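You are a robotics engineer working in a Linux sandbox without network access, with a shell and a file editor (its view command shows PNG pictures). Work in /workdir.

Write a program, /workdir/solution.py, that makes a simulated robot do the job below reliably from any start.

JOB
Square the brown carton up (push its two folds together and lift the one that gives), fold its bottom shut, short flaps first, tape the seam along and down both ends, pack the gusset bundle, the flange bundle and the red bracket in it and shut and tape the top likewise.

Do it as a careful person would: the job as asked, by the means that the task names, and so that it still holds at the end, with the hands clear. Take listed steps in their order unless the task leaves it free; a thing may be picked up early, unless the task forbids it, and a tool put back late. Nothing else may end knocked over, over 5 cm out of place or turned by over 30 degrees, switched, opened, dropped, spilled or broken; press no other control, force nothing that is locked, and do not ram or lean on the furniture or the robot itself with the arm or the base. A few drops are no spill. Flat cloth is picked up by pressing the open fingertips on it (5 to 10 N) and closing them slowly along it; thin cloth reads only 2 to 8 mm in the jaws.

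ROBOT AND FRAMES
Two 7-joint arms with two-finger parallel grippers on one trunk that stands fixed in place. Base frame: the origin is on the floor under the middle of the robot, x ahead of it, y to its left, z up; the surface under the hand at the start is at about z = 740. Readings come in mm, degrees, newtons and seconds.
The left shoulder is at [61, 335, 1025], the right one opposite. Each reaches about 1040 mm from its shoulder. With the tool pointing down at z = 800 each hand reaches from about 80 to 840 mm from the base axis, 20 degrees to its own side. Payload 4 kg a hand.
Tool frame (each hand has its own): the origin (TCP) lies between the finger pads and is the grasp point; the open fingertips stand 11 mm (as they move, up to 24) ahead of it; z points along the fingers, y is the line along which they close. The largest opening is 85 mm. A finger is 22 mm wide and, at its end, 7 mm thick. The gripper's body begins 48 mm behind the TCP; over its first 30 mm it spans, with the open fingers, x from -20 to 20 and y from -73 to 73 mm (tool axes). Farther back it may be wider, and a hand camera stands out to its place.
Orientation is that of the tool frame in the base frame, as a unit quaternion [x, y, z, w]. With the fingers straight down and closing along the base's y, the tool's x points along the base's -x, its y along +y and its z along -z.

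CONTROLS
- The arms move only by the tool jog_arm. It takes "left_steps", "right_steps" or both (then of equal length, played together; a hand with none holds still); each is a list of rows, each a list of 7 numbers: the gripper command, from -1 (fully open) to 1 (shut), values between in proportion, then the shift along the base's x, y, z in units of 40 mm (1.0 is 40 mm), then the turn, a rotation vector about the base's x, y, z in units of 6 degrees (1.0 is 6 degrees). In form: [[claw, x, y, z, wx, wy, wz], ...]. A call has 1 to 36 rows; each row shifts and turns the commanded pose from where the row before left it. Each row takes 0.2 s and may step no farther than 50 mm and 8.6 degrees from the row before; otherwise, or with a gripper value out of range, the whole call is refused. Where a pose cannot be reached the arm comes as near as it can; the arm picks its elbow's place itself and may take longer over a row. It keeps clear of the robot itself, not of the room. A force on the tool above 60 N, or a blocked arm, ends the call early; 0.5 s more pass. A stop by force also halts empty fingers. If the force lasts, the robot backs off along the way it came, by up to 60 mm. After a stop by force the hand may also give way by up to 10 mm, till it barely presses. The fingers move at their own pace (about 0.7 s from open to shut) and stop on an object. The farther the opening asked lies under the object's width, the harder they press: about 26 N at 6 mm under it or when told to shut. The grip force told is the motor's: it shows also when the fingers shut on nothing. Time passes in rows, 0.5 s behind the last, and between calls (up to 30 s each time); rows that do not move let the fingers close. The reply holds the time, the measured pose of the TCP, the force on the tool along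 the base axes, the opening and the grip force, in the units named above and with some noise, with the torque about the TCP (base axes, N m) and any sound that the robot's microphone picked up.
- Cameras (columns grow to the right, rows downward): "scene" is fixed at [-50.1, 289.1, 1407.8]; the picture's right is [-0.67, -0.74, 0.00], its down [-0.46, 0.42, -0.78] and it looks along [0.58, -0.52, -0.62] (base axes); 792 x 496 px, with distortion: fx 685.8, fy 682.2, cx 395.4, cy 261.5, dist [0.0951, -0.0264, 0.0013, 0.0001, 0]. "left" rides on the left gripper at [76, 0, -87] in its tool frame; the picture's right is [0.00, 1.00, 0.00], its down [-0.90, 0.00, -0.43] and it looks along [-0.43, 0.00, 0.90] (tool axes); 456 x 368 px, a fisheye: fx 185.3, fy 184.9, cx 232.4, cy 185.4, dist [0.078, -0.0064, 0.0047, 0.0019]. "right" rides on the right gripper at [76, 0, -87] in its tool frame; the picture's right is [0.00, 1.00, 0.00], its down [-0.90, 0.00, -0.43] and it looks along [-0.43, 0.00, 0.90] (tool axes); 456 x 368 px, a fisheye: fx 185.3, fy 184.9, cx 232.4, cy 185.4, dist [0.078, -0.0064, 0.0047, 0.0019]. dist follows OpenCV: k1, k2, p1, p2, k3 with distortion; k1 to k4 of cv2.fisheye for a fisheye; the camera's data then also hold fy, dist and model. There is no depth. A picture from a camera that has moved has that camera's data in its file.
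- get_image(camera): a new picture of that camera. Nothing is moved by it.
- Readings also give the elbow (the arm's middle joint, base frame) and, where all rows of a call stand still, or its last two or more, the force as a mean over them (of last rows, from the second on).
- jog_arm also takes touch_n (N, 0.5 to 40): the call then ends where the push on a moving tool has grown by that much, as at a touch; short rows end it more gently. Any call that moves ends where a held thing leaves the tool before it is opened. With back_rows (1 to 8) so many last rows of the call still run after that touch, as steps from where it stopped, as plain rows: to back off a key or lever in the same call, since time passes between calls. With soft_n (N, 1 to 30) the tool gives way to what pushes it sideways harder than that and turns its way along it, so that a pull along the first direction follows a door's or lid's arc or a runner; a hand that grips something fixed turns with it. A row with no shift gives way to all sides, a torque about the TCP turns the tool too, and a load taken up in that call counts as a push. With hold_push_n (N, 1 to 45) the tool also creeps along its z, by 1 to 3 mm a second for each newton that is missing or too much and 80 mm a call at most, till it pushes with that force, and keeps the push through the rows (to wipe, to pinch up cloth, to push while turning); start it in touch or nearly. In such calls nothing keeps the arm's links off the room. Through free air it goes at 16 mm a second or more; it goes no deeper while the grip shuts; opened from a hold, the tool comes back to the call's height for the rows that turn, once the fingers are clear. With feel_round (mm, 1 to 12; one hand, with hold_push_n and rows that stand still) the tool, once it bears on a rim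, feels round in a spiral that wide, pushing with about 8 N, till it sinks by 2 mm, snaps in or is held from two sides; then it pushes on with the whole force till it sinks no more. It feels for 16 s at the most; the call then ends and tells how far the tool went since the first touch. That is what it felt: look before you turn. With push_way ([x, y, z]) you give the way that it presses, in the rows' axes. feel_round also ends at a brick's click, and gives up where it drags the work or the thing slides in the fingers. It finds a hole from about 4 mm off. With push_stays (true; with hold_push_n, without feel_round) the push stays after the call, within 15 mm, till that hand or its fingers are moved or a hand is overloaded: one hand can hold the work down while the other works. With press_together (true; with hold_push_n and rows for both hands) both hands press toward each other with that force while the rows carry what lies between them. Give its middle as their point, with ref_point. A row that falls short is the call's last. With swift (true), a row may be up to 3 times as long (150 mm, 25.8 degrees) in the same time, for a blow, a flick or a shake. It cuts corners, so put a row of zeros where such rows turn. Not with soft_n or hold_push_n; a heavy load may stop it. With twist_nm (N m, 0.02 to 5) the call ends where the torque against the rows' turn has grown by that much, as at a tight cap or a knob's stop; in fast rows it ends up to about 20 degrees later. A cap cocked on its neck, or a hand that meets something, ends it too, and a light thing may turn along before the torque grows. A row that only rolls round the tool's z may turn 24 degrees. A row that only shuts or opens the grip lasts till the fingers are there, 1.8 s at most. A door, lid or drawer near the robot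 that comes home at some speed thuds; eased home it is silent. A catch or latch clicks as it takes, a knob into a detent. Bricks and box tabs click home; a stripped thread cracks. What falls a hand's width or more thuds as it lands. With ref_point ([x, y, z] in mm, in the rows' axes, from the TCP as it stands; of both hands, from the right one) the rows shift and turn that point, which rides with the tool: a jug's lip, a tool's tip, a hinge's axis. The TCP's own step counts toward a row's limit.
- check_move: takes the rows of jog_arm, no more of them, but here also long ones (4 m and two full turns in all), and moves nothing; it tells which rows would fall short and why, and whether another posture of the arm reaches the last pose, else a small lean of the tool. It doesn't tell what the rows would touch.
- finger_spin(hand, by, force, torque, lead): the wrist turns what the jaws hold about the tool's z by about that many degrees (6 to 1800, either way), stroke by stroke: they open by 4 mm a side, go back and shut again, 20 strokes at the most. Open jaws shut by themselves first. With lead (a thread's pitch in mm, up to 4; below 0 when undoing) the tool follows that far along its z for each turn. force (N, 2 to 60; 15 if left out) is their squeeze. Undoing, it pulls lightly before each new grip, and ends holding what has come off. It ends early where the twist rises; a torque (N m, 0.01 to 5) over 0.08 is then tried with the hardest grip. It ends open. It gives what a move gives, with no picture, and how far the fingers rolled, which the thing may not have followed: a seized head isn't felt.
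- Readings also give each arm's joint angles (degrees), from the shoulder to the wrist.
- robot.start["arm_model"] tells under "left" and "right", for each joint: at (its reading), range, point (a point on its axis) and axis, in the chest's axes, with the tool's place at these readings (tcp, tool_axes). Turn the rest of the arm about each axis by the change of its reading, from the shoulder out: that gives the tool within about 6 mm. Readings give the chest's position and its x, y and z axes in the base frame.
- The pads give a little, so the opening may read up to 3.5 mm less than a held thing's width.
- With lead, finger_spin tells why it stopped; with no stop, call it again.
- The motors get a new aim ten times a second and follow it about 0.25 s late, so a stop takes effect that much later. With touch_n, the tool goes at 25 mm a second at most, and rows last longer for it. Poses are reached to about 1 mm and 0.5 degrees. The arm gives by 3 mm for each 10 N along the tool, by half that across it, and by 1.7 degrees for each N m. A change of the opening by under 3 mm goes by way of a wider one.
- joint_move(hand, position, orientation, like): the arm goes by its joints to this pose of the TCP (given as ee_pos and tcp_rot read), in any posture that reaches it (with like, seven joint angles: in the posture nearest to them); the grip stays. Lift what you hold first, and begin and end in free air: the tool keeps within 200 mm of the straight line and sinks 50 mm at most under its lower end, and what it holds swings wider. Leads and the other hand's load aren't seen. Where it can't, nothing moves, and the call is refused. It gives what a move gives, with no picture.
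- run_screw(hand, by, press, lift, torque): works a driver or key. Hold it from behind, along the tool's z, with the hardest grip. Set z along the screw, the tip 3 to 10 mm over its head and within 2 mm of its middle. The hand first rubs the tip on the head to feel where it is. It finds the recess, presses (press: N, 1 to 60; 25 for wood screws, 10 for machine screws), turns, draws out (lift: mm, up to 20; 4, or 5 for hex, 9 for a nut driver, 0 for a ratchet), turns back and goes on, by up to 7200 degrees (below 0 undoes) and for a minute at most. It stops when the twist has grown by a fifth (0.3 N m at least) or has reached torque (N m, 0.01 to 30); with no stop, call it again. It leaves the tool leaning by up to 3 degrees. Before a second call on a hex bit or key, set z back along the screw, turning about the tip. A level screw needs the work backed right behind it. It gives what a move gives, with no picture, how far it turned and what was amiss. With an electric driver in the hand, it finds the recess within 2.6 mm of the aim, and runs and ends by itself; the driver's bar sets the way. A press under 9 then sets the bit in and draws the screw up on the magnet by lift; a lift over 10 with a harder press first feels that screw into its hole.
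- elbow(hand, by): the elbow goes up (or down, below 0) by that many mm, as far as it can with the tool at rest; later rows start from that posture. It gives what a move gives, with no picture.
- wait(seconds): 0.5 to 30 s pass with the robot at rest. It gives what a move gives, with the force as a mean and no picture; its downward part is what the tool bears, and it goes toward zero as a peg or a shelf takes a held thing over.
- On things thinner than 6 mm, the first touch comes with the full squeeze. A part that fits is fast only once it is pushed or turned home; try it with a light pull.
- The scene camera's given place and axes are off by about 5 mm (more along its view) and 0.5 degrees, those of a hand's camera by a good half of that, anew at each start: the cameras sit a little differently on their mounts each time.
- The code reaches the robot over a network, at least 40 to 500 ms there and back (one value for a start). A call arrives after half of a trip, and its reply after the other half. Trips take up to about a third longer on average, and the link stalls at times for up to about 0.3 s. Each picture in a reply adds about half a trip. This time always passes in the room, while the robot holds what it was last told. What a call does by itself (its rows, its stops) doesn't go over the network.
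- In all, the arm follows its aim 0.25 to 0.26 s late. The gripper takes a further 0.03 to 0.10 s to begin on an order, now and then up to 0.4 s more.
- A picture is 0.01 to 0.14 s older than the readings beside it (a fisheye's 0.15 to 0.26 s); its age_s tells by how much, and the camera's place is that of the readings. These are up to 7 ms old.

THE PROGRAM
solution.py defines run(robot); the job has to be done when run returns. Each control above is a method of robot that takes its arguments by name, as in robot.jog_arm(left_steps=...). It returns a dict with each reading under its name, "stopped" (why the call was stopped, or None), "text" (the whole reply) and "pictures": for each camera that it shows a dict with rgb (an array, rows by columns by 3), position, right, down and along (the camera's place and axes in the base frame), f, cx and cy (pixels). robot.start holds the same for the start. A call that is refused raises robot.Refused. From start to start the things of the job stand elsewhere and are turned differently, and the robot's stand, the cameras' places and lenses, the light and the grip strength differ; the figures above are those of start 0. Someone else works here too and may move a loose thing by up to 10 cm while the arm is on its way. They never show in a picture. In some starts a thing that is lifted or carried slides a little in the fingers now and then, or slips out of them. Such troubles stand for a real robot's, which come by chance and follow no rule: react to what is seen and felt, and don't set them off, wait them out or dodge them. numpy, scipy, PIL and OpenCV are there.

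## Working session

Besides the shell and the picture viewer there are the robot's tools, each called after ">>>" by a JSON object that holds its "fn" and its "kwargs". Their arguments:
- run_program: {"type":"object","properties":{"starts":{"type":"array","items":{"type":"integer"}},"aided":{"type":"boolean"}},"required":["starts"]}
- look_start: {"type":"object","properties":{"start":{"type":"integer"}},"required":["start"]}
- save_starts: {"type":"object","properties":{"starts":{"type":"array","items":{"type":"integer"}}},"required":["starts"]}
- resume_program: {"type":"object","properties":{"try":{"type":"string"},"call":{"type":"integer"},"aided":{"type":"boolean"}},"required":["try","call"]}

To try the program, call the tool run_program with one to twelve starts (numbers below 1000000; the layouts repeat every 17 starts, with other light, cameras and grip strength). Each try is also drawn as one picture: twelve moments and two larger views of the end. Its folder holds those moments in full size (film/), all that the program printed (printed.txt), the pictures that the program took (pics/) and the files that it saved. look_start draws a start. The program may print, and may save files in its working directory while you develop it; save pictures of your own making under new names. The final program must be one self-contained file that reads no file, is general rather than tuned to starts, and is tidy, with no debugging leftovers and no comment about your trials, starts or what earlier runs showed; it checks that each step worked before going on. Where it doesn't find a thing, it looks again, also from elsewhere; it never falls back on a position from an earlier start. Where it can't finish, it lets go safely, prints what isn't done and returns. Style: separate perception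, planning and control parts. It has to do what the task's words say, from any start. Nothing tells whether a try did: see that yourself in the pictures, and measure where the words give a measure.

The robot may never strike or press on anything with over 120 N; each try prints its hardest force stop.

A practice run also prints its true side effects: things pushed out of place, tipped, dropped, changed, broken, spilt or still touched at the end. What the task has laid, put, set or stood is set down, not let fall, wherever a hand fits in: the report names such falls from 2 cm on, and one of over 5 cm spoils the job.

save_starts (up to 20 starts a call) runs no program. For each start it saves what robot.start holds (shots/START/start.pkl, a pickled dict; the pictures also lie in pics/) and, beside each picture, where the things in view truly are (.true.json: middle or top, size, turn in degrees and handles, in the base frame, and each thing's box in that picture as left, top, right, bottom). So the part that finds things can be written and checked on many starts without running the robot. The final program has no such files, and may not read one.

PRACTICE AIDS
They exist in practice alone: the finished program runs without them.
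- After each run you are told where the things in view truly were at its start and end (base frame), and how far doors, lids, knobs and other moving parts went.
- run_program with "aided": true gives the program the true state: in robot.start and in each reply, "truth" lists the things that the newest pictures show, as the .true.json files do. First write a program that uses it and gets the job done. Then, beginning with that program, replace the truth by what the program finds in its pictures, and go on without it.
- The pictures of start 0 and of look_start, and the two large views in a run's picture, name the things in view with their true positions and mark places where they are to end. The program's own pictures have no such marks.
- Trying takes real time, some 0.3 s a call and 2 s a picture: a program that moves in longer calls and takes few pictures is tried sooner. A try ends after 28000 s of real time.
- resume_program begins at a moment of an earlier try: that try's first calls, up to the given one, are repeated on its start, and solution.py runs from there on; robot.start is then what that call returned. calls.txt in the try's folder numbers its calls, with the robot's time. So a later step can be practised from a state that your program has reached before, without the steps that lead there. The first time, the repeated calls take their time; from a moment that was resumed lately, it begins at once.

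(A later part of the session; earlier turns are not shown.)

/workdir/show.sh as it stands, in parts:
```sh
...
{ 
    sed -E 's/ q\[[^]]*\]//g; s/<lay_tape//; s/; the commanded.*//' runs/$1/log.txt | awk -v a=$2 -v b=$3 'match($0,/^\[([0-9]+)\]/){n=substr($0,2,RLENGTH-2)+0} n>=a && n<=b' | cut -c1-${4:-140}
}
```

```bash
cd /workdir; for r in 060_start53 060_start57 060_start59 060_start61; do echo "## $r"; grep -E "take_gun<|bring_gun_to_seam<|put_gun_down|hold \[" runs/$r/log.txt | sed -E 's/ \| l \[[^|]*//; s/; the commanded.*//' | cut -c1-150 | head -48; done | head -110; grep -l "elbow" runs/*/calls.txt | head
```

```text
## 060_start53
[74] take_gun<tape joint_move 251s | r [442 -514 1075] F[0.5 -0.1 -0.4] g85/0 q[-94 23 -92 101 34 63 -34] 
[75] take_gun<tape 252s | r [442 -514 1075] F[0.7 0.6 0. ] g45/0 q[-94 23 -92 101 34 63 -34] 
[76] take_gun<tape 254s | r [442 -512 874] F[0.3 -0.3 0.9] g45/0 q[-67 31 -57 125 65 32 -64] 
[78] take_gun<tape 256s | r [457 -521 828] F[-0.2 0.1 0. ] g45/0 q[-59 37 -47 125 79 28 -76] 
[79] take_gun<tape 260s | r [475 -532 772] F[0. 0.1 -0.5] g45/0 q[-53 45 -40 123 96 27 -91] 
[81] take_gun<tape 265s | r [511 -549 866] F[-0.4 -0.6 -3.9] g22/11 q[-61 39 -53 111 62 37 -56] 
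[82] take_gun<tape 267s | r [510 -549 865] F[-0.5 -0.1 -3.5] g22/38 q[-61 39 -52 112 62 36 -57] 
[83] take_gun<tape 269s | r [510 -549 987] F[0.1 -0.1 -4. ] g22/38 q[-71 32 -69 101 46 54 -40] 
   @84 hold [[0.98, 0.98]] (41.3, array([-53.6, -17.5,  -0.7])) TRUE 41.4 [-53.9 -16.9  -1.9]
[88] bring_gun_to_seam<tape 277s
[89] bring_gun_to_seam<tape 279s
[90] bring_gun_to_seam<tape 283s | r [446 -432 1150] F[-0.9 0. -4.5] g22/38 q[-70 58 -81 64 -5 106 -36] 
[91] bring_gun_to_seam<tape joint_move 285s | r [446 -432 1150] F[0.8 0.6 -4.2] g22/38 q[-68 52 -67 64 -14 108 -28] 
[92] bring_gun_to_seam<tape 289s | r [557 -114 1047] F[0.2 0.5 -5.4] g22/37 q[-12 57 -48 46 -9 102 -74] 
   @93 hold [[0.98, 0.98]] (41.4, array([-53.9, -17.5,  -1.3])) TRUE 41.8 [-53.1 -17.   -2. ]
[94] bring_gun_to_seam<tape 291s | r [557 -113 1048] F[0.3 -0.1 -4.7] g22/37 q[-12 57 -47 45 -9 102 -75] 
[136] put_gun_down<tape 399s | r [491 -540 982] F[-0.4 0.1 -4.1] g22/37 q[-57 19 -40 106 21 42 -20] 
   @137 hold [[0.98, 0.98]] (40.0, array([-54.8, -17.5,   0.7])) TRUE 41.2 [-53.9 -17.4  -2. ]
[138] put_gun_down<tape 402s | r [490 -539 854] F[0.3 0.5 -4.2] g22/38 q[-43 29 -24 117 39 19 -38] 
[139] put_gun_down<tape 404s | r [490 -539 837] F[0.1 0.1 -4.4] g22/37 q[-40 31 -19 118 42 16 -41] 
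[140] put_gun_down<tape 406s | r [490 -539 838] F[-0.6 -0.9 -1.6] g22/11 q[-40 31 -19 118 41 16 -41] 
[141] put_gun_down<tape 410s | r [469 -529 774] F[0.7 0.2 -2.1] g22/12 q[-23 36 4 126 45 -3 -47] 
[142] put_gun_down<tape 411s | r [469 -529 774] F[-0.4 0.4 0.1] g45/0 q[-23 36 4 126 45 -3 -47] 
[143] put_gun_down<tape 414s | r [437 -510 876] F[0.5 -0.2 0.5] g45/0 q[-48 21 -28 126 38 18 -38] 
[292] take_gun<tape joint_move 789s | r [436 -511 1074] F[1. -1.2 0.1] g85/0 q[-95 23 -94 102 34 64 -34] 
[293] take_gun<tape 790s | r [436 -510 1075] F[0.1 -0.5 0.4] g45/0 q[-95 23 -94 102 34 64 -34] 
[294] take_gun<tape 793s | r [438 -511 877] F[-0.2 0. 0.2] g45/0 q[-68 31 -58 125 64 32 -64] 
[296] take_gun<tape 796s | r [452 -521 831] F[-0.5 0.5 -0.2] g45/0 q[-60 36 -47 125 78 28 -76] 
[297] take_gun<tape 799s | r [469 -530 774] F[-0.1 -0.2 0.2] g45/0 q[-54 45 -41 124 97 28 -92] 
[299] take_gun<tape 804s | r [506 -549 865] F[-0.7 0. -5.2] g22/11 q[-61 39 -53 112 63 37 -57] 
[300] take_gun<tape 806s | r [506 -549 865] F[1.2 0.8 -3.6] g22/38 q[-62 39 -53 112 62 37 -57] 
[301] take_gun<tape 808s | r [505 -548 985] F[0. -0.7 -3.6] g22/37 q[-71 31 -68 102 45 53 -40] 
   @302 hold [[0.97, 0.81]] (43.4, array([-54.3, -17.5,   1. ])) TRUE 44.1 [-53.8 -17.4  -0.3]
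[306] bring_gun_to_seam<tape 817s
[307] bring_gun_to_seam<tape 819s
[308] bring_gun_to_seam<tape 823s | r [450 -435 1078] F[0.2 0.2 -3.1] g22/38 q[-73 63 -80 72 0 98 -31] 
[309] bring_gun_to_seam<tape joint_move 824s | r [449 -436 1077] F[-0.4 -0.1 -3.6] g22/37 q[-71 57 -69 72 -7 98 -24] 
[310] bring_gun_to_seam<tape 829s | r [558 -114 975] F[0.1 -0.9 -4.2] g22/37 q[-14 60 -48 54 -4 92 -71] 
   @311 hold [[0.98, 0.83]] (43.5, array([-54.6, -17.5,   0.3])) TRUE 44.2 [-53.8 -18.   -0.9]
[312] bring_gun_to_seam<tape 830s | r [558 -114 975] F[0.7 0.7 -4.3] g22/37 q[-14 60 -48 54 -4 92 -71] 
[368] put_gun_down<tape 962s | r [488 -540 990] F[-0.2 -0.2 -5.2] g22/37 q[-61 19 -45 105 23 44 -22] 
   @369 hold [[0.97, 0.8]] (42.6, array([-54.8, -17.5,   1.6])) TRUE 43.3 [-53.8 -17.   -0.7]
[370] put_gun_down<tape 964s | r [486 -540 861] F[-0.1 0.5 -4.8] g22/37 q[-48 29 -29 117 43 22 -42] 
[371] put_gun_down<tape 966s | r [487 -541 846] F[1.2 0. -1.1] g22/37 q[-45 30 -26 118 45 20 -44] 
[372] put_gun_down<tape 968s | r [487 -540 845] F[-0.1 -0.6 -3.1] g22/11 q[-44 30 -25 118 46 19 -45] 
[373] put_gun_down<tape 972s | r [463 -527 774] F[0.5 -0.1 -0.4] g22/11 q[-21 36 6 126 53 -4 -56] 
[374] put_gun_down<tape 974s | r [463 -526 774] F[0.8 0.1 0.3] g44/0 q[-21 36 6 126 53 -4 -56] 
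[375] put_gun_down<tape 977s | r [429 -510 878] F[0.6 1.4 -0.2] g44/0 q[-50 20 -31 127 39 19 -40] 
## 060_start57
[74] take_gun<tape joint_move 249s | r [394 -552 1075] F[-0.1 0.7 -0.1] g85/0 q[-107 32 -105 104 40 68 -28] 
[75] take_gun<tape 250s | r [394 -552 1075] F[1.1 -0.3 1.1] g45/0 q[-107 32 -105 104 40 68 -28] 
[76] take_gun<tape 252s | r [395 -552 876] F[-0.9 0.5 -0.2] g45/0 q[-87 37 -71 127 69 36 -53] 
[78] take_gun<tape 255s | r [410 -559 830] F[1. -0.3 0.1] g45/0 q[-79 42 -60 128 82 32 -65] 
[79] take_gun<tape 258s | r [427 -567 772] F[-0.1 -0.4 -0.1] g45/0 q[-72 50 -53 127 100 33 -79] 
[82] take_gun<tape 265s | r [465 -583 866] F[-0.5 -0.6 -4.1] g22/12 q[-77 44 -65 115 68 41 -50] 
[83] take_gun<tape 267s | r [465 -583 866] F[0.4 1. -5.1] g22/30 q[-77 44 -65 115 68 40 -50] 
[84] take_gun<tape 269s | r [467 -583 987] F[-0.8 0.2 -4.1] g22/29 q[-85 37 -81 104 50 56 -34] 
   @85 hold [[0.97, 0.97]] (42.9, array([-52.4, -17.5,  -6.3])) TRUE 41.8 [-54.5 -17.1  -1.6]
[89] bring_gun_to_seam<tape 278s
[90] bring_gun_to_seam<tape 280s
[91] bring_gun_to_seam<tape 284s | r [444 -431 1148] F[0.4 0.2 -4.6] g22/30 q[-72 59 -86 66 -2 103 -40] 
[92] bring_gun_to_seam<tape joint_move 286s | r [443 -430 1149] F[0.5 0.2 -4.2] g22/29 q[-71 51 -68 66 -14 105 -27] 
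[93] bring_gun_to_seam<tape 290s | r [556 -111 1045] F[0.3 0.7 -4.6] g22/29 q[-12 56 -47 47 -9 100 -75] 
   @94 hold [[0.95, 0.95]] (43.2, array([-52.5, -17.5,  -6.4])) TRUE 42.1 [-54.  -17.   -1.4]
[95] bring_gun_to_seam<tape 292s | r [556 -112 1046] F[0.8 0.3 -3. ] g22/29 q[-12 56 -47 47 -8 100 -75] 
[135] put_gun_down<tape 398s | r [448 -577 981] F[0.6 -0.8 -4.2] g22/29 q[-68 17 -41 108 13 40 -1] 
   @136 hold [[0.98, 0.98]] (42.0, array([-53.4, -17.5,  -5.1])) TRUE 41.1 [-54.1 -17.5  -2. ]
[137] put_gun_down<tape 400s | r [444 -574 852] F[0.2 -1. -3.1] g22/29 q[-54 28 -25 121 29 16 -16] 
[138] put_gun_down<tape 402s | r [444 -574 837] F[-0.3 0.3 -1.8] g22/29 q[-50 29 -20 122 31 11 -18] 
[139] put_gun_down<tape 404s | r [444 -574 836] F[-0.8 0.4 -2.2] g22/12 q[-51 29 -21 122 31 12 -17] 
[140] put_gun_down<tape 407s | r [424 -566 772] F[-0.9 -0.9 8.3] g22/12 q[-39 36 -3 129 32 -5 -19] 
[141] put_gun_down<tape 410s | r [424 -566 772] F[-0.8 -0.4 0.1] g45/0 q[-39 36 -4 129 32 -5 -19] 
[142] put_gun_down<tape 412s | r [389 -551 871] F[0.4 0.8 0.1] g45/0 q[-63 21 -32 130 27 14 -12] 
[293] take_gun<tape joint_move 804s | r [393 -550 1075] F[-0.2 -0.3 -0.5] g85/0 q[-107 32 -106 104 41 69 -29] 
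[294] take_gun<tape 805s | r [393 -550 1075] F[0.3 0.7 0.8] g45/0 q[-107 32 -106 104 41 69 -29] 
[295] take_gun<tape 807s | r [393 -549 876] F[-0.8 -0.8 -1.3] g45/0 q[-87 37 -72 128 69 36 -54] 
[297] take_gun<tape 810s | r [408 -557 829] F[0.1 -0.5 0.5] g45/0 q[-78 41 -60 128 83 32 -66] 
[298] take_gun<tape 813s | r [427 -563 773] F[0. -0.2 -0.2] g45/0 q[-72 51 -53 127 100 34 -80] 
[300] take_gun<tape 818s | r [464 -581 865] F[0. 0.2 -3.3] g22/11 q[-76 43 -64 115 68 40 -50] 
[301] take_gun<tape 820s | r [463 -582 865] F[0.5 -0.1 -4.5] g22/29 q[-76 43 -64 116 68 39 -50] 
[302] take_gun<tape 823s | r [464 -582 986] F[0.4 -1. -4.3] g22/30 q[-86 37 -81 105 50 56 -34] 
   @303 hold [[0.96, 0.83]] (44.2, array([-51.4, -17.5,  -6.3])) TRUE 42.7 [-53.5 -17.2  -1.3]
[307] bring_gun_to_seam<tape 831s
[308] bring_gun_to_seam<tape 833s
[309] bring_gun_to_seam<tape 837s | r [449 -427 1075] F[-0.1 -0.5 -3.6] g22/30 q[-73 64 -84 74 3 96 -34] 
[310] bring_gun_to_seam<tape joint_move 838s | r [449 -426 1075] F[0. 0. -4.3] g22/30 q[-71 55 -66 74 -9 97 -22] 
[311] bring_gun_to_seam<tape 843s | r [555 -106 970] F[0.5 -0.7 -4.6] g22/30 q[-12 59 -45 55 -6 91 -70] 
   @312 hold [[0.96, 0.83]] (43.6, array([-52.2, -17.5,  -4.9])) TRUE 43.0 [-52.7 -17.2  -1.4]
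[313] bring_gun_to_seam<tape 845s | r [556 -107 972] F[-0.6 -0.1 -3.4] g22/30 q[-12 60 -45 54 -6 92 -70] 
[352] put_gun_down<tape 950s | r [445 -574 983] F[-0.5 -0.4 -4.1] g22/29 q[-72 17 -46 108 14 41 -3] 
   @353 hold [[0.98, 0.98]] (43.1, array([-52.3, -17.5,  -5.3])) TRUE 42.5 [-53.5 -17.   -1.5]
[354] put_gun_down<tape 952s | r [446 -574 857] F[0.3 0.5 -3.7] g22/30 q[-57 28 -29 120 32 17 -19] 
[355] put_gun_down<tape 954s | r [445 -573 840] F[0.7 -0.1 -3.4] g22/29 q[-53 29 -24 122 35 13 -21] 
[356] put_gun_down<tape 956s | r [445 -573 840] F[-0.8 0.2 -1. ] g22/12 q[-54 29 -24 122 34 13 -21] 
[357] put_gun_down<tape 959s | r [423 -564 773] F[-2.1 1.1 11.3] g22/12 q[-39 36 -3 129 37 -6 -23] 
[358] put_gun_down<tape 962s | r [423 -564 773] F[0.2 0.7 -0.2] g45/0 q[-39 36 -3 129 37 -6 -23] 
[359] put_gun_down<tape 964s | r [387 -548 870] F[-0.1 0.6 -0.2] g45/0 q[-65 21 -34 130 30 15 -16] 
## 060_start59
[75] take_gun<tape 257s | r [418 -644 1075] F[-0.4 -0.5 0.7] g45/0 q[-92 25 -60 86 7 67 46] 
[76] take_gun<tape 259s | r [417 -643 877] F[0. 0.7 0.1] g45/0 q[-85 38 -48 107 19 35 42] 
[78] take_gun<tape 262s | r [434 -640 829] F[-0.8 0.6 -0.4] g45/0 q[-79 42 -42 108 22 28 39] 
[79] take_gun<tape 265s | r [456 -637 773] F[0.2 -0.9 0. ] g45/0 q[-71 48 -35 108 25 20 36] 
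[81] take_gun<tape 271s | r [495 -630 865] F[0.5 -0.1 -4.1] g22/11 q[-70 41 -41 99 19 35 35] 
[82] take_gun<tape 272s | r [495 -630 866] F[0.5 -0.9 -3.9] g22/35 q[-70 41 -42 99 19 35 35] 
[83] take_gun<tape 275s | r [495 -630 985] F[-0.8 0.2 -4. ] g22/34 q[-74 33 -49 89 13 53 37] 
   @84 hold [[0.99, 0.84]] (43.1, array([-53.9, -17.5,  -2.4])) TRUE 42.6 [-52.3 -17.4  -1.1]
[88] bring_gun_to_seam<tape 283s
[89] bring_gun_to_seam<tape 285s
[90] bring_gun_to_seam<tape 289s | r [447 -433 1151] F[0.3 -0.1 -4.2] g22/34 q[-64 43 -47 65 -26 110 -16] 
runs/026_start10/calls.txt
runs/027_start10/calls.txt
runs/028_start10/calls.txt
runs/029_start10/calls.txt
runs/030_start10/calls.txt
runs/031_start10/calls.txt
runs/032_start10/calls.txt
```

```bash
cd /workdir; cat fake.py; cat lay.py | head -40; cat ds.py
```

```text
"""Kinematic smoke test of the job's code paths: python3 fake.py START"""
import sys,os,pickle,json,glob
os.makedirs('/tmp/fake'+sys.argv[1],exist_ok=True); os.chdir('/tmp/fake'+sys.argv[1]); open('log.txt','w')
exec(open('/workdir/solution.py').read())
N=int(sys.argv[1]); S=pickle.load(open(f'/workdir/shots/{N}/start.pkl','rb'))
T={}
for f in glob.glob(f'/workdir/shots/{N}/pics/*.true.json'):
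    for t in (lambda d:d if isinstance(d,list) else d['things'])(json.load(open(f))): T[t['name']]=t
if 'brown carton' not in T: c=T['brown carton back wall']['centre']; yw={3:-100,5:-80,6:-105,8:-85,9:-112}[N]; T['brown carton']=dict(centre=np.array(c)-150*heading(yw),yaw=yw)
T.setdefault('red tape gun',dict(centre=[450+N*8,-480-N*15,769],yaw=-27+N*5))
class Fake:
    class Refused(Exception): pass
    def __init__(s):
        s.start=S; s.M={h:ArmModel(S,h) for h in HANDS}; s.q={h:np.array(S[h+'_joint angles']) for h in HANDS}; s.t=0; s.g={h:85 for h in HANDS}
        s.p={h:Pose(np.array(S[h+'_ee_pos']),Rotation.from_quat(S[h+'_tcp_rot']).as_matrix()) for h in HANDS}
    def reply(s,text=''):
        r=dict(t=s.t,stopped=None,text=text,heard='rip')
        for h in HANDS: r.update({h+'_ee_pos':s.p[h].p,h+'_tcp_rot':Rotation.from_matrix(s.p[h].R).as_quat(),h+'_force':[0,0,20.],h+'_opening':max(s.g[h],22),h+'_gripper_force':20*(s.g[h]<22),h+'_joint angles':s.q[h]})
        return r
    def jog_arm(s,touch_n=None,push_way=None,hold_push_n=None,**kw):
        msg=set()
        for k,rows in kw.items():
            h=k[:-6]; m=s.M[h]; assert 1<=len(rows)<=36
            for r in rows:
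                assert abs(r[0])<=1 and np.linalg.norm(r[1:4])*40<=50 and np.linalg.norm(r[4:])*6<=8.6,r
                s.p[h]=Pose(s.p[h].p+np.array(r[1:4])*40,Rotation.from_rotvec(np.array(r[4:])*6,True).as_matrix()@s.p[h].R); s.q[h],_=m.follow(s.q[h],s.p[h])
                s.g[h]=(1-r[0])*42.5; room=np.minimum(s.q[h]-m.low,m.high-s.q[h])
                if room.min()<2: msg.add(f'{h} J{room.argmin()+1} limit')
                if m.stretch(s.p[h])>728: msg.add(f'{h} stretched')
        s.t+=.2*len(rows)+.5; return s.reply(' '.join(msg))
    def joint_move(s,hand,position,orientation,like):
        s.p[hand]=Pose(np.array(position),Rotation.from_quat(orientation).as_matrix()); s.q[hand]=np.array(like); s.t+=10; return s.reply('jm')
    def wait(s,seconds): s.t+=seconds; return s.reply()
    def get_image(s,camera): return dict(s.reply(),pictures={camera:dict(S['pictures'][camera])})
FIRST=[1]
def find_carton(views,guess,shapes,*a):
    if FIRST: FIRST.pop(); b=T['brown carton']; return Place(np.array([*b['centre'][:2],740.]),b['yaw']),FLAT
    return at_height(guess,shapes[0].stance),shapes[0]
def find_gun(view): g=T['red tape gun']; return Place(np.array(g['centre'],float),g['yaw'])
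def find_hold(view): return gun_hold(44,-55,1)
def find_good(good,*a): g=T[good.name]; return Place(np.array([*g['centre'][:2],745.]),g['yaw'])
AR=[0]
def area_packed(*a): AR[0]+=3000; return AR[0]
def tape_contrasts(*a): return np.ones(17)
def mount_error(*a): return np.zeros(3)
class View:
    def __init__(s,p,h,e): s.hand=h
Job.clamp=lambda s,a,b:(s.arms.descend(a),s.arms.play(b,speed=30))
Roller.press=lambda s,*rolls:[s.glide(r) for r in rolls]
t0=time.time(); drive(Fake()); _print('cpu',round(time.time()-t0))
os.system("grep -E '!!|PRINT' log.txt | grep -v jm$ | sed -E 's/ F\\[[^]]*\\] g[0-9/]*//g' | cut -c1-200; tail -2 log.txt | cut -c1-60; grep -c joint_move log.txt")
import sys,pickle,json,glob; sys.path.insert(0,'/workdir')
from dev import *
def layout(s):
    T={}
    for f in glob.glob(f'/workdir/shots/{s}/pics/*.true.json'):
        for t in json.load(open(f))['things']: T[t['name'].replace('brown carton ','')]=t
    return T
def arms(s=0):
    st=pickle.load(open(f'/workdir/shots/{s}/start.pkl','rb')); return {h:Arm(st,h) for h in ('left','right')}
import pickle,glob,cv2,numpy as np
from cam import *
np.set_printoptions(precision=1,suppress=True,linewidth=200)
def get(run,n):
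    d=pickle.load(open(f'/workdir/runs/{run}/ds/{n}.pkl','rb')); p={k:(np.array(v,float) if isinstance(v,(list,tuple)) else v) for k,v in d['pic'].items()}
    p['rgb']=cv2.imread(f'/workdir/runs/{run}/ds/{n}.png')[...,::-1].copy(); d['pic']=p; return d
def ids(run): return sorted(int(f.split('/')[-1][:-4]) for f in glob.glob(f'/workdir/runs/{run}/ds/*.pkl'))
def save(ims,cols,out='/workdir/v/m.png'):
    h=max(i.shape[0] for i in ims); w=max(i.shape[1] for i in ims); W=np.zeros((h*((len(ims)+cols-1)//cols),w*min(cols,len(ims)),3),np.uint8)
    for k,i in enumerate(ims): W[k//cols*h:k//cols*h+i.shape[0],k%cols*w:k%cols*w+i.shape[1]]=i
    cv2.imwrite(out,W[...,::-1])
```

```bash
cd /workdir; for r in 72 73 74; do echo "## $r"; grep -E "===|@@|PRINT|gun(-down)? " runs/061_start$r/log.txt | cut -c1-190 | awk '/=== drop/{f=1} f' | uniq | head -70; done
```

```text
## 72
=== drop to 0.6 from call 59
[72] search<look_for_gun 252s | l [518 -87 1076] F[0.2 0.4 -0.6] g55/0 q[37 38 -2 48 -7 86 -77] | r [301 -331 1078] F[-0.5 0. -0.7] g55/0 q[-36 -7 -18 108 -13 84 -122] 
[73] search<look_for_gun joint_move 258s | r [430 -529 1075] F[-0.5 0. -0.5] g55/0 q[-60 21 -46 82 15 83 -14] 
[74] search<look_for_gun 261s | l [398 144 1078] F[-0.3 0. 0.5] g55/0 q[23 10 -7 89 1 80 -30] | r [430 -529 1075] F[-0.7 0.7 -0.3] g85/0 q[-60 21 -46 82 15 83 -14] 
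   @75 gun [[0.98]] [ 476 -529  769] -8.0  ERR [-1  0  0] -0.0 tilt 0
[76] take_gun joint_move 265s | r [389 -534 1075] F[-0.1 -0.2 -0.1] g85/0 q[-116 24 -101 104 22 61 2] 
[77] take_gun 266s | r [389 -534 1075] F[-1. 0.6 0.8] g45/0 q[-116 24 -101 104 22 61 2] 
[78] take_gun 268s | r [387 -534 876] F[-0.8 0.2 -0.4] g45/0 q[-85 28 -59 129 44 23 -14] 
   @79 gun [[1.0]] [ 475 -530  769] -8.3  ERR [-1 -1  0] -0.3 tilt 0
[80] take_gun 270s | r [404 -537 829] F[-0.6 0.2 0.2] g45/0 q[-68 31 -39 130 55 12 -24] 
[81] take_gun 274s | r [424 -541 773] F[-0.3 0. -0.5] g45/0 q[-43 36 -7 129 67 -6 -38] 
[82] grip_lightly<take_gun 276s | r [424 -540 773] F[-0.5 0.7 0.3] g22/12 q[-43 36 -7 129 67 -6 -38] 
[83] take_gun 279s | r [465 -546 866] F[0.3 0. -3. ] g22/12 q[-72 36 -54 118 52 28 -24] 
[84] take_gun 281s | r [465 -546 866] F[-0.5 0.3 -2.7] g22/39 q[-72 36 -54 118 52 28 -24] 
[85] take_gun 283s | r [465 -546 985] F[0.4 -0.8 -4.2] g22/40 q[-85 30 -74 106 35 48 -10] 
[91] search<look_for_gun 295s | l [398 144 1078] F[0.4 0.7 -0.4] g55/0 q[23 11 -7 89 1 80 -30] | r [417 -451 1076] F[-0.4 -0.2 0.1] g85/0 q[-70 23 -73 89 22 84 -22] 
   @92 gun [[]] None 
   @92 gun-down [[0.96, 0.51]] [ 593 -242  769] -107.6 
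   @@ landed to 0.6 {'centre': [591.0, -243.0, 767.0], 'yaw': -108.0, 'tilt': 176, 'foot_top_z': [727.0, 808.0], 'handles': [[636.0, -159.0, 761.0]]}
[93] search<look_for_gun 298s | l [398 144 1078] F[0.5 0.2 0.1] g55/0 q[23 11 -7 89 1 80 -30] | r [550 -251 1075] F[0. 1. -0.1] g85/0 q[-22 39 -67 66 35 95 -25] 
   @94 gun [[]] None  TRUE [ 591 -243  767] -108.0 tilt 176
   @94 gun-down [[0.96, 0.51]] [ 592 -241  769] -107.4  ERR [-2  1  2] 0.6 tilt 176
[95] search<look_for_gun 300s | l [398 144 1078] F[-1. 0. -0.6] g55/0 q[23 11 -7 89 1 80 -30] | r [548 -251 1075] F[0. -0.1 0.4] g85/0 q[-22 39 -67 67 35 95 -25] 
   @96 gun [[]] None  TRUE [ 591 -243  767] -108.0 tilt 176
   @96 gun-down [[0.97, 0.51]] [ 592 -241  769] -107.3  ERR [-2  1  2] 0.7 tilt 176
[97] right_gun<return_gun 305s | r [600 -140 1074] F[0. 0.3 0.2] g55/0 q[-1 51 -71 45 50 106 30] 
[98] right_gun<return_gun 307s | r [646 -122 857] F[0.2 0.7 -0.3] g55/0 q[-3 67 -67 59 58 84 23] 
[99] right_gun<return_gun 312s | r [648 -123 767] F[0.2 0.1 -0.6] g55/0 q[-4 73 -64 63 62 76 21] 
[100] grip_lightly<right_gun 314s | r [648 -123 767] F[-0.7 0.9 0.4] g22/12 q[-4 74 -64 62 62 76 21] 
[101] right_gun<return_gun 320s | r [605 -262 1049] F[-0.2 -0.3 -3.6] g22/12 q[-20 51 -76 57 50 101 36] 
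[102] right_gun<return_gun 321s | r [604 -262 1049] F[0. 0.4 -4.6] g22/40 q[-20 50 -76 58 50 100 36] 
[103] right_gun<return_gun 326s | r [600 -567 1051] F[0.5 -0.3 -4.2] g22/40 q[-52 45 -65 61 42 85 -9] 
[104] right_gun<return_gun 327s | r [601 -567 1047] F[-0.1 -0.5 -2.5] g22/40 q[-52 46 -66 61 42 85 -9] !! stopped in row 3 (right hand): the force on the tool changed by as much as was asked
[105] right_gun<return_gun 329s | r [601 -567 1047] F[0.4 -0.3 -3.5] g22/14 q[-52 46 -66 61 43 85 -9] 
[106] right_gun<return_gun 337s | r [445 -543 1014] F[-1. 1. 1.4] g22/13 q[-81 31 -76 97 33 66 -9] 
[107] right_gun<return_gun 343s | r [342 -528 776] F[-1.2 -0.8 15. ] g22/13 q[-69 39 -39 133 73 19 -41] 
[108] right_gun<return_gun 346s | r [342 -528 776] F[0.1 0.3 0. ] g45/0 q[-68 38 -40 133 72 20 -41] 
[109] search<look_for_gun 348s | r [342 -530 1075] F[0.6 0. 0.9] g45/0 q[-115 24 -101 102 23 74 2] 
[110] search<look_for_gun 350s | l [400 145 1075] F[0.3 0.8 0.1] g55/0 q[23 11 -7 89 1 80 -30] | r [324 -516 1075] F[-0.4 0.1 -0.4] g85/0 q[-102 16 -83 97 16 81 -18] 
   @111 gun [[1.0]] [ 478 -530  769] -8.7  ERR [-1  0  0] -0.7 tilt 0
=== drop back 0.4 from call 113
[125] search<look_for_gun 383s | l [518 -89 1076] F[0.7 -0.5 -0.8] g55/0 q[37 38 -4 47 -5 86 -79] | r [300 -331 1075] F[0.4 -0.3 -0.1] g55/0 q[-88 -14 -57 108 -20 88 -107] 
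[126] search<look_for_gun joint_move 389s | r [437 -511 1075] F[-0.2 0.3 1.1] g55/0 q[-59 21 -48 83 16 83 -14] 
[127] search<look_for_gun 391s | l [401 146 1076] F[-0.3 0.6 0.1] g55/0 q[21 11 -9 89 2 80 -30] | r [437 -511 1075] F[-0.3 0.1 -0.9] g85/0 q[-59 21 -48 82 16 83 -14] 
   @128 gun [[0.97]] [ 478 -530  769] -8.5  ERR [-1  1  0] -0.5 tilt 0
[129] take_gun joint_move 395s | r [391 -535 1075] F[0.5 -0.7 0.1] g85/0 q[-115 24 -100 104 23 61 2] 
[130] take_gun 396s | r [391 -535 1075] F[1. -1.2 0. ] g45/0 q[-115 24 -100 104 23 61 2] 
[131] take_gun 399s | r [390 -535 877] F[-0.1 0.3 0.2] g45/0 q[-85 29 -59 128 45 23 -16] 
   @132 gun [[1.0]] [ 478 -531  769] -8.6  ERR [-1  0  0] -0.6 tilt 0
[133] take_gun 401s | r [408 -539 829] F[0.2 0.1 0.6] g45/0 q[-68 32 -40 129 56 13 -26] 
[134] take_gun 404s | r [428 -541 774] F[-0.5 0.6 -0.3] g45/0 q[-44 36 -10 129 61 -4 -33] 
[135] grip_lightly<take_gun 406s | r [428 -541 774] F[-0.1 0.8 -0.3] g22/12 q[-44 36 -10 129 61 -4 -33] 
[136] take_gun 409s | r [469 -547 865] F[0.2 0.8 -4.3] g22/12 q[-70 36 -52 117 50 28 -23] 
[137] take_gun 411s | r [469 -547 865] F[0.4 -0.5 -4. ] g22/40 q[-70 36 -52 117 50 28 -23] 
[138] take_gun 414s | r [468 -548 986] F[0.5 -0.8 -4.5] g22/40 q[-84 30 -72 106 34 48 -9] 
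[146] search<look_for_gun 429s | l [401 146 1076] F[-0.3 -0.1 0. ] g55/0 q[21 11 -9 89 2 80 -30] | r [372 -508 1075] F[-0.1 0.1 -0.5] g85/0 q[-84 19 -74 92 19 82 -20] 
   @147 gun [[]] None  TRUE [ 382 -358  767] -35.0 tilt 176
   @147 gun-down [[]] None  TRUE [ 382 -358  767] -35.0 tilt 176
[148] search<look_for_gun 431s | l [401 146 1076] F[-1. 0.6 0.1] g55/0 q[21 11 -9 89 2 80 -30] | r [374 -399 1073] F[-0.7 -1. -0.2] g85/0 q[-81 14 -83 98 15 80 -17] 
   @149 gun [[]] None  TRUE [ 382 -358  767] -35.0 tilt 176
   @149 gun-down [[0.97, 0.69]] [ 381 -356  769] -35.0  ERR [-2  2  2] 0.0 tilt 176
   @@ landed back 0.4 {'centre': [382.0, -358.0, 767.0], 'yaw': -35.0, 'tilt': 176, 'foot_top_z': [727.0, 808.0], 'handles': [[316.0, -290.0, 761.0]]}
[150] search<look_for_gun 434s | l [401 146 1076] F[0.1 -1. -0.2] g55/0 q[21 11 -9 89 2 80 -30] | r [379 -355 1072] F[0.1 0.5 0.4] g85/0 q[-73 14 -83 98 15 80 -16] 
   @151 gun [[]] None  TRUE [ 382 -358  767] -35.0 tilt 176
   @151 gun-down [[0.96, 0.8]] [ 381 -355  769] -35.0  ERR [-2  2  2] 0.0 tilt 176
[152] search<look_for_gun 436s | l [401 146 1076] F[0.1 0.1 0.5] g55/0 q[21 11 -9 89 2 80 -30] | r [380 -354 1074] F[0.2 0.6 -0.4] g85/0 q[-73 14 -83 98 15 80 -16] 
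   @153 gun [[]] None  TRUE [ 382 -358  767] -35.0 tilt 176
   @153 gun-down [[0.95, 0.8]] [ 381 -355  769] -35.0  ERR [-2  2  2] 0.0 tilt 176
[154] right_gun<return_gun 444s | r [283 -266 1074] F[-0.2 1.3 0.1] g55/0 q[-52 45 -128 110 35 100 66] 
[155] right_gun<return_gun 445s | r [289 -260 876] F[0.6 -0.3 -1.2] g59/0 q[-44 53 -104 139 59 69 51] !! stopped in row 7 (right hand): the force on the tool passed its limit at 63 N (the re
## 73
=== drop back 0.1 from call 58
[70] search<look_for_gun 274s | l [519 -89 1074] F[0.3 -0.1 -0.8] g55/0 q[38 38 -1 48 -7 86 -77] | r [299 -327 1074] F[-0.5 -0.6 0. ] g55/0 q[-48 -8 -29 108 -14 84 -120] 
[71] search<look_for_gun joint_move 281s | r [430 -529 1075] F[-0.2 0.8 0.1] g55/0 q[-60 21 -46 82 15 84 -14] 
[72] search<look_for_gun 284s | l [399 145 1073] F[-0.9 -0.6 -1. ] g55/0 q[24 11 -6 90 1 80 -30] | r [430 -529 1075] F[-0.8 0. 0.2] g85/0 q[-60 21 -46 82 15 84 -14] 
   @73 gun [[0.97]] [ 458 -505  769] -14.3  ERR [ 0 -1  0] -0.3 tilt 0
[74] take_gun joint_move 289s | r [370 -501 1075] F[0. -0.7 -0.6] g85/0 q[-105 41 -120 110 46 76 -36] 
[75] take_gun 290s | r [370 -501 1075] F[-0.1 -0.4 0.1] g45/0 q[-105 41 -120 110 46 76 -36] 
[76] take_gun 293s | r [370 -501 877] F[-0.1 -0.2 -0.9] g45/0 q[-92 46 -88 135 76 48 -60] 
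   @77 gun [[1.0]] [ 458 -506  769] -14.5  ERR [ 1 -2  0] -0.5 tilt 0
[78] take_gun 296s | r [388 -505 829] F[0.4 -0.3 0.7] g45/0 q[-83 51 -77 136 90 46 -70] 
[79] take_gun 300s | r [407 -511 773] F[-0.3 0. 0.4] g45/0 q[-76 60 -68 135 105 48 -79] 
[80] grip_lightly<take_gun 302s | r [407 -510 773] F[0. -0.1 0.9] g22/11 q[-76 60 -69 135 105 48 -79] 
[81] take_gun 305s | r [446 -520 866] F[-0.4 0.4 -4.1] g22/11 q[-79 50 -79 123 78 49 -57] 
[82] take_gun 307s | r [446 -520 866] F[-0.2 0.2 -4.4] g22/37 q[-80 50 -79 123 78 49 -57] 
[83] take_gun 310s | r [446 -521 986] F[0.6 0. -4.4] g22/37 q[-88 44 -96 112 57 63 -41] 
   @97 gun [[1.0]] [ 448 -506  769] -15.2  ERR [ 0 -2  0] -0.2 tilt 0
[100] search<look_for_gun 351s | l [399 145 1074] F[0.1 -0.2 0. ] g55/0 q[24 11 -6 90 1 80 -30] | r [408 -487 1074] F[0.4 -0.2 0.2] g85/0 q[-74 23 -72 89 22 84 -23] 
   @101 gun [[0.98]] [ 448 -505  769] -15.3  ERR [ 0 -1  0] -0.3 tilt 0
   @@ landed back 0.1 {'centre': [448.0, -504.0, 769.0], 'yaw': -15.0, 'tilt': 0, 'foot_top_z': [740.0, 798.0], 'handles': [[353.0, -497.0, 769.0]]}
=== drop to 0.5 from call 103
[104] search<look_for_gun 359s | l [399 145 1074] F[0.2 -0.3 -0.6] g55/0 q[24 11 -6 90 1 80 -30] | r [407 -487 1073] F[0. 0.4 -1.2] g85/0 q[-74 23 -72 89 22 84 -22] 
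   @105 gun [[0.99]] [ 448 -505  769] -15.2  ERR [ 0 -1  0] -0.2 tilt 0
[106] take_gun 362s | r [362 -500 1074] F[-0.3 0.1 0. ] g45/0 q[-131 22 -117 111 22 60 -7] 
[107] take_gun 365s | r [363 -501 876] F[0.1 -0.2 0. ] g45/0 q[-83 22 -58 136 49 18 -31] 
   @108 gun [[1.0]] [ 448 -506  769] -15.2  ERR [ 1 -2  0] -0.2 tilt 0
[109] take_gun 368s | r [378 -506 828] F[-0.7 -0.4 0.2] g45/0 q[-51 24 -20 138 70 2 -51] 
[110] take_gun 372s | r [397 -511 772] F[-0.4 -0.1 -0.2] g45/0 q[-21 34 16 138 55 -19 -38] 
[111] grip_lightly<take_gun 374s | r [398 -511 772] F[0.6 1.3 0.6] g22/8 q[-21 34 16 138 55 -19 -38] 
[112] take_gun 378s | r [437 -521 864] F[0.9 -0.9 -4.8] g22/8 q[-68 30 -50 125 54 23 -38] 
[113] take_gun 380s | r [437 -522 864] F[-0.4 0.3 -5. ] g22/38 q[-68 30 -50 125 54 23 -37] 
[114] take_gun 382s | r [437 -522 984] F[0.2 0.7 -4.3] g22/37 q[-89 24 -77 113 32 44 -18] 
[120] search<look_for_gun 395s | l [399 145 1074] F[0.3 -0.1 0.2] g55/0 q[24 11 -6 90 1 80 -30] | r [402 -450 1074] F[0.1 0.5 0.7] g85/0 q[-75 22 -77 92 22 84 -22] 
   @121 gun [[]] None  TRUE [ 523 -262  767] -109.0 tilt 176
   @121 gun-down [[0.96, 0.46]] [ 526 -263  769] -109.1  ERR [0 4 2] -0.1 tilt 176
   @@ landed to 0.5 {'centre': [523.0, -262.0, 767.0], 'yaw': -109.0, 'tilt': 176, 'foot_top_z': [727.0, 808.0], 'handles': [[571.0, -180.0, 761.0]]}
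[122] search<look_for_gun 399s | l [399 145 1074] F[0.7 -0.3 0.5] g55/0 q[24 11 -6 90 1 80 -30] | r [482 -270 1074] F[-0.7 -1.6 -0.4] g85/0 q[-34 32 -73 81 30 89 -28] 
   @123 gun [[0.72]] None  TRUE [ 523 -262  767] -109.0 tilt 176
   @123 gun-down [[0.97, 0.46]] [ 526 -262  769] -108.9  ERR [0 3 2] 0.1 tilt 176
[124] search<look_for_gun 403s | l [399 145 1074] F[-0.6 -1. 0.1] g55/0 q[24 11 -6 90 1 80 -30] | r [481 -269 1074] F[-0.2 -0.7 0. ] g85/0 q[-34 32 -73 81 30 89 -27] 
   @125 gun [[0.69]] None  TRUE [ 523 -262  767] -109.0 tilt 176
   @125 gun-down [[0.96, 0.45]] [ 525 -263  769] -108.8  ERR [0 2 2] 0.2 tilt 176
[126] right_gun<return_gun 408s | r [582 -146 1075] F[-0.9 -0.9 -0.2] g55/0 q[-5 50 -75 51 50 105 25] 
[127] right_gun<return_gun 411s | r [583 -146 856] F[-0.3 0.5 -0.9] g55/0 q[-11 63 -70 77 58 78 13] 
[128] right_gun<return_gun 416s | r [584 -146 766] F[-0.2 0.4 0. ] g55/0 q[-10 69 -64 81 64 70 10] 
[129] grip_lightly<right_gun 418s | r [584 -146 766] F[-0.4 1.3 0.3] g22/8 q[-10 69 -64 81 64 70 10] 
[130] right_gun<return_gun 424s | r [536 -285 1048] F[0.5 0. -4.5] g22/8 q[-32 46 -83 75 46 96 29] 
[131] right_gun<return_gun 427s | r [536 -285 1048] F[0.1 0.6 -4.4] g22/37 q[-32 46 -83 75 46 96 29] 
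[132] right_gun<return_gun 432s | r [624 -574 1050] F[-0.4 0.2 -4.2] g22/36 q[-37 54 -58 35 45 104 -8] 
[133] right_gun<return_gun 433s | r [624 -574 1046] F[0.2 0.3 -2.7] g22/37 q[-38 54 -60 36 47 104 -9] !! stopped in row 3 (right hand): the force on the tool changed by as much as was asked;
[134] right_gun<return_gun 435s | r [624 -573 1046] F[1.1 0.3 -2.8] g22/8 q[-38 54 -60 35 47 104 -9] 
[135] right_gun<return_gun 444s | r [474 -532 1043] F[0.2 -0.3 0.3] g24/15 q[-64 36 -69 79 34 87 -18] 
[136] right_gun<return_gun 448s | r [359 -499 886] F[0.7 0. -0.5] g21/0 q[-75 34 -66 118 40 54 -28] !! stopped in row 20 (right hand): the held thing left the tool; the commanded pose is now
[137] right_gun<return_gun 450s | r [359 -499 886] F[-0.1 -0.3 0.2] g45/0 q[-75 34 -66 118 40 54 -28] 
[138] search<look_for_gun 452s | r [359 -500 1075] F[0.2 0.3 -1.2] g45/0 q[-91 22 -85 95 23 84 -11] 
[139] search<look_for_gun 454s | l [400 145 1075] F[-0.7 0.2 -0.1] g55/0 q[24 11 -6 89 1 80 -30] | r [341 -490 1075] F[0.6 -0.5 0.2] g85/0 q[-98 16 -85 98 17 81 -19] 
   @140 gun [[0.58]] None  TRUE [ 300 -638  789] -107.0 tilt 90
   @140 gun-down [[0.76, 0.51]] None  TRUE [ 300 -638  789] -107.0 tilt 90
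[141] search<look_for_gun 458s | l [400 145 1075] F[0.3 -0.5 1.1] g55/0 q[24 11 -6 89 1 80 -30] | r [377 -375 1075] F[-0.7 -0.3 -0.4] g85/0 q[-77 16 -86 98 16 81 -18] 
   @142 gun [[0.63]] None 
   @142 gun-down [[0.74, 0.53]] None 
[143] search<look_for_gun 463s | l [401 145 1075] F[-0.1 0.5 0.8] g55/0 q[24 11 -6 89 1 80 -30] | r [298 -595 1075] F[0.1 0.1 -0.4] g85/0 q[-105 21 -78 93 21 83 -22] 
   @144 gun [[0.52]] None  TRUE [ 300 -638  789] -107.0 tilt 90
   @144 gun-down [[0.71, 0.43]] None  TRUE [ 300 -638  789] -107.0 tilt 90
[145] search<look_for_gun 467s | l [400 145 1075] F[-0.2 0.5 -0.4] g55/0 q[24 11 -6 89 1 80 -30] | r [427 -481 1074] F[-0.6 -0.5 0.3] g85/0 q[-70 28 -75 86 27 87 -26] 
   @146 gun [[0.65]] None  TRUE [ 300 -638  789] -107.0 tilt 90
   @146 gun-down [[0.82, 0.47]] None  TRUE [ 300 -638  789] -107.0 tilt 90
[147] search<look_for_gun 471s | l [400 145 1075] F[-0.6 0. -0.6] g55/0 q[24 11 -6 89 1 80 -30] | r [303 -545 1076] F[0.6 -0.2 -0.4] g85/0 q[-109 17 -86 98 18 82 -20] 
   @148 gun [[0.57]] None  TRUE [ 300 -638  789] -107.0 tilt 90
   @148 gun-down [[0.73, 0.42]] None  TRUE [ 300 -638  789] -107.0 tilt 90
[149] search<look_for_gun 475s | l [400 145 1075] F[-0.1 0.4 -0.1] g55/0 q[24 11 -6 89 1 80 -30] | r [437 -726 1074] F[0.3 -0.3 -0.7] g85/0 q[-69 44 -60 54 38 99 -22] 
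## 74
=== drop to 0.8 from call 71
[82] search<look_for_gun 290s | l [520 -92 1075] F[0.2 0.7 0.3] g55/0 q[24 44 -42 46 22 88 -92] | r [297 -328 1075] F[0.1 0. 0.3] g55/0 q[-50 -8 -30 108 -14 84 -119] 
[83] search<look_for_gun joint_move 296s | r [430 -529 1075] F[-0.3 0.9 -0.6] g55/0 q[-60 20 -45 82 14 83 -13] 
[84] search<look_for_gun 298s | l [398 143 1074] F[0. -0.2 -0.2] g55/0 q[-14 18 -58 88 16 82 -45] | r [430 -529 1075] F[-0.8 -0.8 0.5] g85/0 q[-60 20 -45 82 14 83 -13] 
   @85 gun [[0.99]] [ 480 -571  769] -22.7  ERR [2 2 0] 0.3 tilt 0
[86] take_gun joint_move 303s | r [394 -554 1075] F[0.3 -0.1 0.7] g85/0 q[-107 32 -105 104 40 68 -28] 
[87] take_gun 304s | r [394 -554 1074] F[-0.7 -0.2 0.6] g45/0 q[-107 32 -105 104 40 68 -28] 
[88] take_gun 306s | r [393 -554 876] F[-0.2 0.1 -0.5] g45/0 q[-88 37 -72 128 69 36 -53] 
   @89 gun [[1.0]] [ 479 -571  769] -22.7  ERR [2 1 0] 0.3 tilt 0
[90] take_gun 309s | r [410 -561 830] F[-0.3 -0.2 -0.4] g45/0 q[-79 42 -61 128 83 32 -65] 
[91] take_gun 312s | r [428 -568 774] F[0.6 0.8 0.3] g45/0 q[-72 50 -53 127 100 33 -78] 
[92] grip_lightly<take_gun 314s | r [428 -569 774] F[-0.1 -1.5 0.6] g22/6 q[-72 50 -53 127 100 33 -78] 
[93] grip_lightly<take_gun 316s | r [428 -569 774] F[0. -0.8 3. ] g22/10 q[-72 50 -53 127 100 33 -79] 
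[94] take_gun 319s | r [466 -584 866] F[0. -0.9 -4.5] g22/11 q[-76 43 -64 115 68 39 -49] 
[95] take_gun 321s | r [465 -584 865] F[0. 0.5 -3.2] g22/36 q[-76 43 -64 115 68 39 -50] 
[96] take_gun 324s | r [466 -586 983] F[0.9 0.2 -4.5] g22/36 q[-86 38 -81 104 51 56 -34] 
   @108 gun [[1.0]] [ 479 -572  769] -22.1  ERR [2 2 0] -0.1 tilt 0
[111] search<look_for_gun 358s | l [398 143 1075] F[0. -0.5 -0.9] g55/0 q[-14 18 -58 88 16 82 -45] | r [441 -552 1077] F[-0.8 0.9 -0.8] g85/0 q[-71 34 -74 78 33 91 -29] 
   @112 gun [[0.99]] [ 479 -572  769] -22.2  ERR [2 2 0] -0.2 tilt 0
   @@ landed to 0.8 {'centre': [476.0, -573.0, 769.0], 'yaw': -22.0, 'tilt': 0, 'foot_top_z': [740.0, 798.0], 'handles': [[383.0, -554.0, 769.0]]}
=== drop back 0.25 from call 114
[115] search<look_for_gun 366s | l [398 143 1075] F[0.1 0.2 -0.2] g55/0 q[-14 18 -58 88 16 82 -45] | r [439 -552 1075] F[-0.7 0.4 -0.6] g85/0 q[-72 34 -74 78 33 91 -28] 
   @116 gun [[0.99]] [ 479 -572  769] -22.3  ERR [2 2 0] -0.3 tilt 0
[117] take_gun 368s | r [393 -557 1076] F[-1. -0.6 -0.2] g45/0 q[-111 27 -101 104 33 64 -20] 
[118] take_gun 371s | r [396 -558 876] F[-0.6 0.4 0.1] g45/0 q[-84 32 -62 127 60 28 -43] 
   @119 gun [[1.0]] [ 479 -572  769] -22.2  ERR [2 2 0] -0.2 tilt 0
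[120] take_gun 373s | r [410 -563 829] F[-0.7 0.3 0.2] g45/0 q[-72 36 -48 128 76 22 -58] 
[121] take_gun 377s | r [429 -571 774] F[0.3 -0.2 -1.4] g45/0 q[-65 44 -39 126 99 20 -80] 
[122] grip_lightly<take_gun 379s | r [429 -571 774] F[-0.4 -0.4 -0.3] g22/11 q[-65 44 -39 126 99 20 -80] 
[123] take_gun 382s | r [466 -586 865] F[-0.2 -0.6 -4.4] g22/11 q[-73 38 -55 115 60 32 -42] 
[124] take_gun 384s | r [466 -586 865] F[-0.2 -0.8 -4. ] g22/36 q[-73 38 -55 115 59 33 -41] 
[125] take_gun 386s | r [467 -587 986] F[0.4 -0.2 -3.7] g22/37 q[-83 32 -72 103 41 51 -25] 
[133] search<look_for_gun 402s | l [398 142 1075] F[0.4 0. 0.4] g55/0 q[-14 18 -58 88 15 82 -45] | r [343 -517 1077] F[-0.1 0.6 -0.2] g85/0 q[-96 22 -85 95 22 84 -24] 
   @134 gun [[]] None  TRUE [ 345 -343  785] -32.0 tilt 90
   @134 gun-down [[]] None  TRUE [ 345 -343  785] -32.0 tilt 90
[135] search<look_for_gun 405s | l [398 143 1074] F[-0.6 0. 1.3] g55/0 q[-14 18 -58 88 15 82 -45] | r [370 -416 1076] F[0.5 -0.3 -0.4] g85/0 q[-84 19 -89 98 20 83 -22] 
   @136 gun [[0.59]] None  TRUE [ 345 -343  785] -32.0 tilt 90
   @136 gun-down [[0.75, 0.63]] None  TRUE [ 345 -343  785] -32.0 tilt 90
[137] search<look_for_gun 409s | l [398 142 1074] F[-1. -0.5 0.2] g55/0 q[-14 18 -58 88 15 82 -45] | r [319 -635 1075] F[0.1 0.7 0.5] g85/0 q[-97 27 -74 86 26 86 -26] 
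   @138 gun [[]] None  TRUE [ 345 -343  785] -32.0 tilt 90
   @138 gun-down [[]] None  TRUE [ 345 -343  785] -32.0 tilt 90
[139] search<look_for_gun 412s | l [398 142 1075] F[0. 1.2 0. ] g55/0 q[-14 18 -58 88 15 82 -45] | r [449 -521 1075] F[0. 0.5 0.3] g85/0 q[-68 33 -73 79 31 90 -28] 
   @140 gun [[]] None  TRUE [ 345 -343  785] -32.0 tilt 90
   @140 gun-down [[]] None  TRUE [ 345 -343  785] -32.0 tilt 90
[141] search<look_for_gun 414s | l [398 142 1074] F[-0.4 0.1 0. ] g55/0 q[-14 18 -58 88 15 82 -45] | r [291 -560 1077] F[-0.1 -0.4 0.5] g85/0 q[-112 20 -88 97 20 83 -23] 
   @142 gun [[]] None  TRUE [ 345 -343  785] -32.0 tilt 90
   @142 gun-down [[]] None  TRUE [ 345 -343  785] -32.0 tilt 90
[143] search<look_for_gun 417s | l [398 143 1074] F[0. 0.6 -0.4] g55/0 q[-14 18 -58 88 15 82 -45] | r [453 -761 1076] F[-0.2 0.7 0.1] g85/0 q[-65 49 -59 42 42 104 -18] 
   @144 gun [[]] None 
   @144 gun-down [[]] None 
[145] search<look_for_gun 421s | l [398 143 1074] F[0.7 -0.8 -0.4] g55/0 q[-14 18 -58 88 15 82 -45] | r [448 -285 1077] F[0.1 0.1 0.2] g85/0 q[-44 30 -81 87 29 88 -29] 
   @146 gun [[]] None  TRUE [ 345 -343  785] -32.0 tilt 90
   @146 gun-down [[]] None  TRUE [ 345 -343  785] -32.0 tilt 90
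PRINT Trying to look: the tape gun is not to be seen.
   @@ landed back 0.25 {'centre': [345.0, -343.0, 785.0], 'yaw': -32.0, 'tilt': 90, 'foot_top_z': [659.0, 911.0], 'handles': [[268.0, -295.0, 757.0]]}
[147] search<look_for_gun 424s | l [398 142 1074] F[-0.4 -0.6 0. ] g55/0 q[-14 18 -57 88 15 82 -45] | r [344 -516 1079] F[0. 0.1 0.2] g85/0 q[-96 24 -89 95 24 85 -27] 
[148] search<look_for_gun 426s | l [398 143 1074] F[1. 0.2 0. ] g55/0 q[-14 18 -57 88 15 82 -45] | r [342 -515 1074] F[0.5 -0.1 -1.2] g85/0 q[-97 24 -89 96 24 84 -27] 
   @149 gun [[]] None  TRUE [ 345 -343  785] -32.0 tilt 90
   @149 gun-down [[]] None  TRUE [ 345 -343  785] -32.0 tilt 90
[150] search<look_for_gun 428s | l [398 143 1075] F[0.5 0.1 -0.6] g55/0 q[-14 18 -57 88 15 82 -45] | r [370 -414 1074] F[-0.6 -0.4 -0.5] g85/0 q[-84 22 -92 98 22 83 -26] 
   @151 gun [[0.56]] None  TRUE [ 345 -343  785] -32.0 tilt 90
   @151 gun-down [[0.86, 0.62]] [ 240 -214  769] -77.5  ERR [-157   53  -16] -45.5 tilt 90
[152] search<look_for_gun 432s | l [398 142 1075] F[0.3 0.2 -0.4] g55/0 q[-14 18 -57 88 15 82 -45] | r [324 -156 1072] F[0. -0.2 0.4] g85/0 q[-37 16 -87 99 16 81 -19] 
   @153 gun [[0.67]] None 
   @153 gun-down [[]] None 
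[154] search<look_for_gun 436s | l [398 143 1074] F[0.5 0.1 1. ] g55/0 q[-14 18 -57 88 15 82 -45] | r [222 -61 1072] F[-0.1 0.1 0.1] g85/0 q[-12 16 -87 99 16 81 -18] 
   @155 gun [[0.71]] None 
   @155 gun-down [[0.54, 0.52]] None 
[156] search<look_for_gun 440s | l [398 142 1074] F[0. 0.8 -1.1] g55/0 q[-14 18 -57 88 15 82 -45] | r [380 -353 1072] F[1. -0.2 0.2] g85/0 q[-70 30 -99 98 29 88 -36] 
   @157 gun [[0.66]] None  TRUE [ 345 -343  785] -32.0 tilt 90
```

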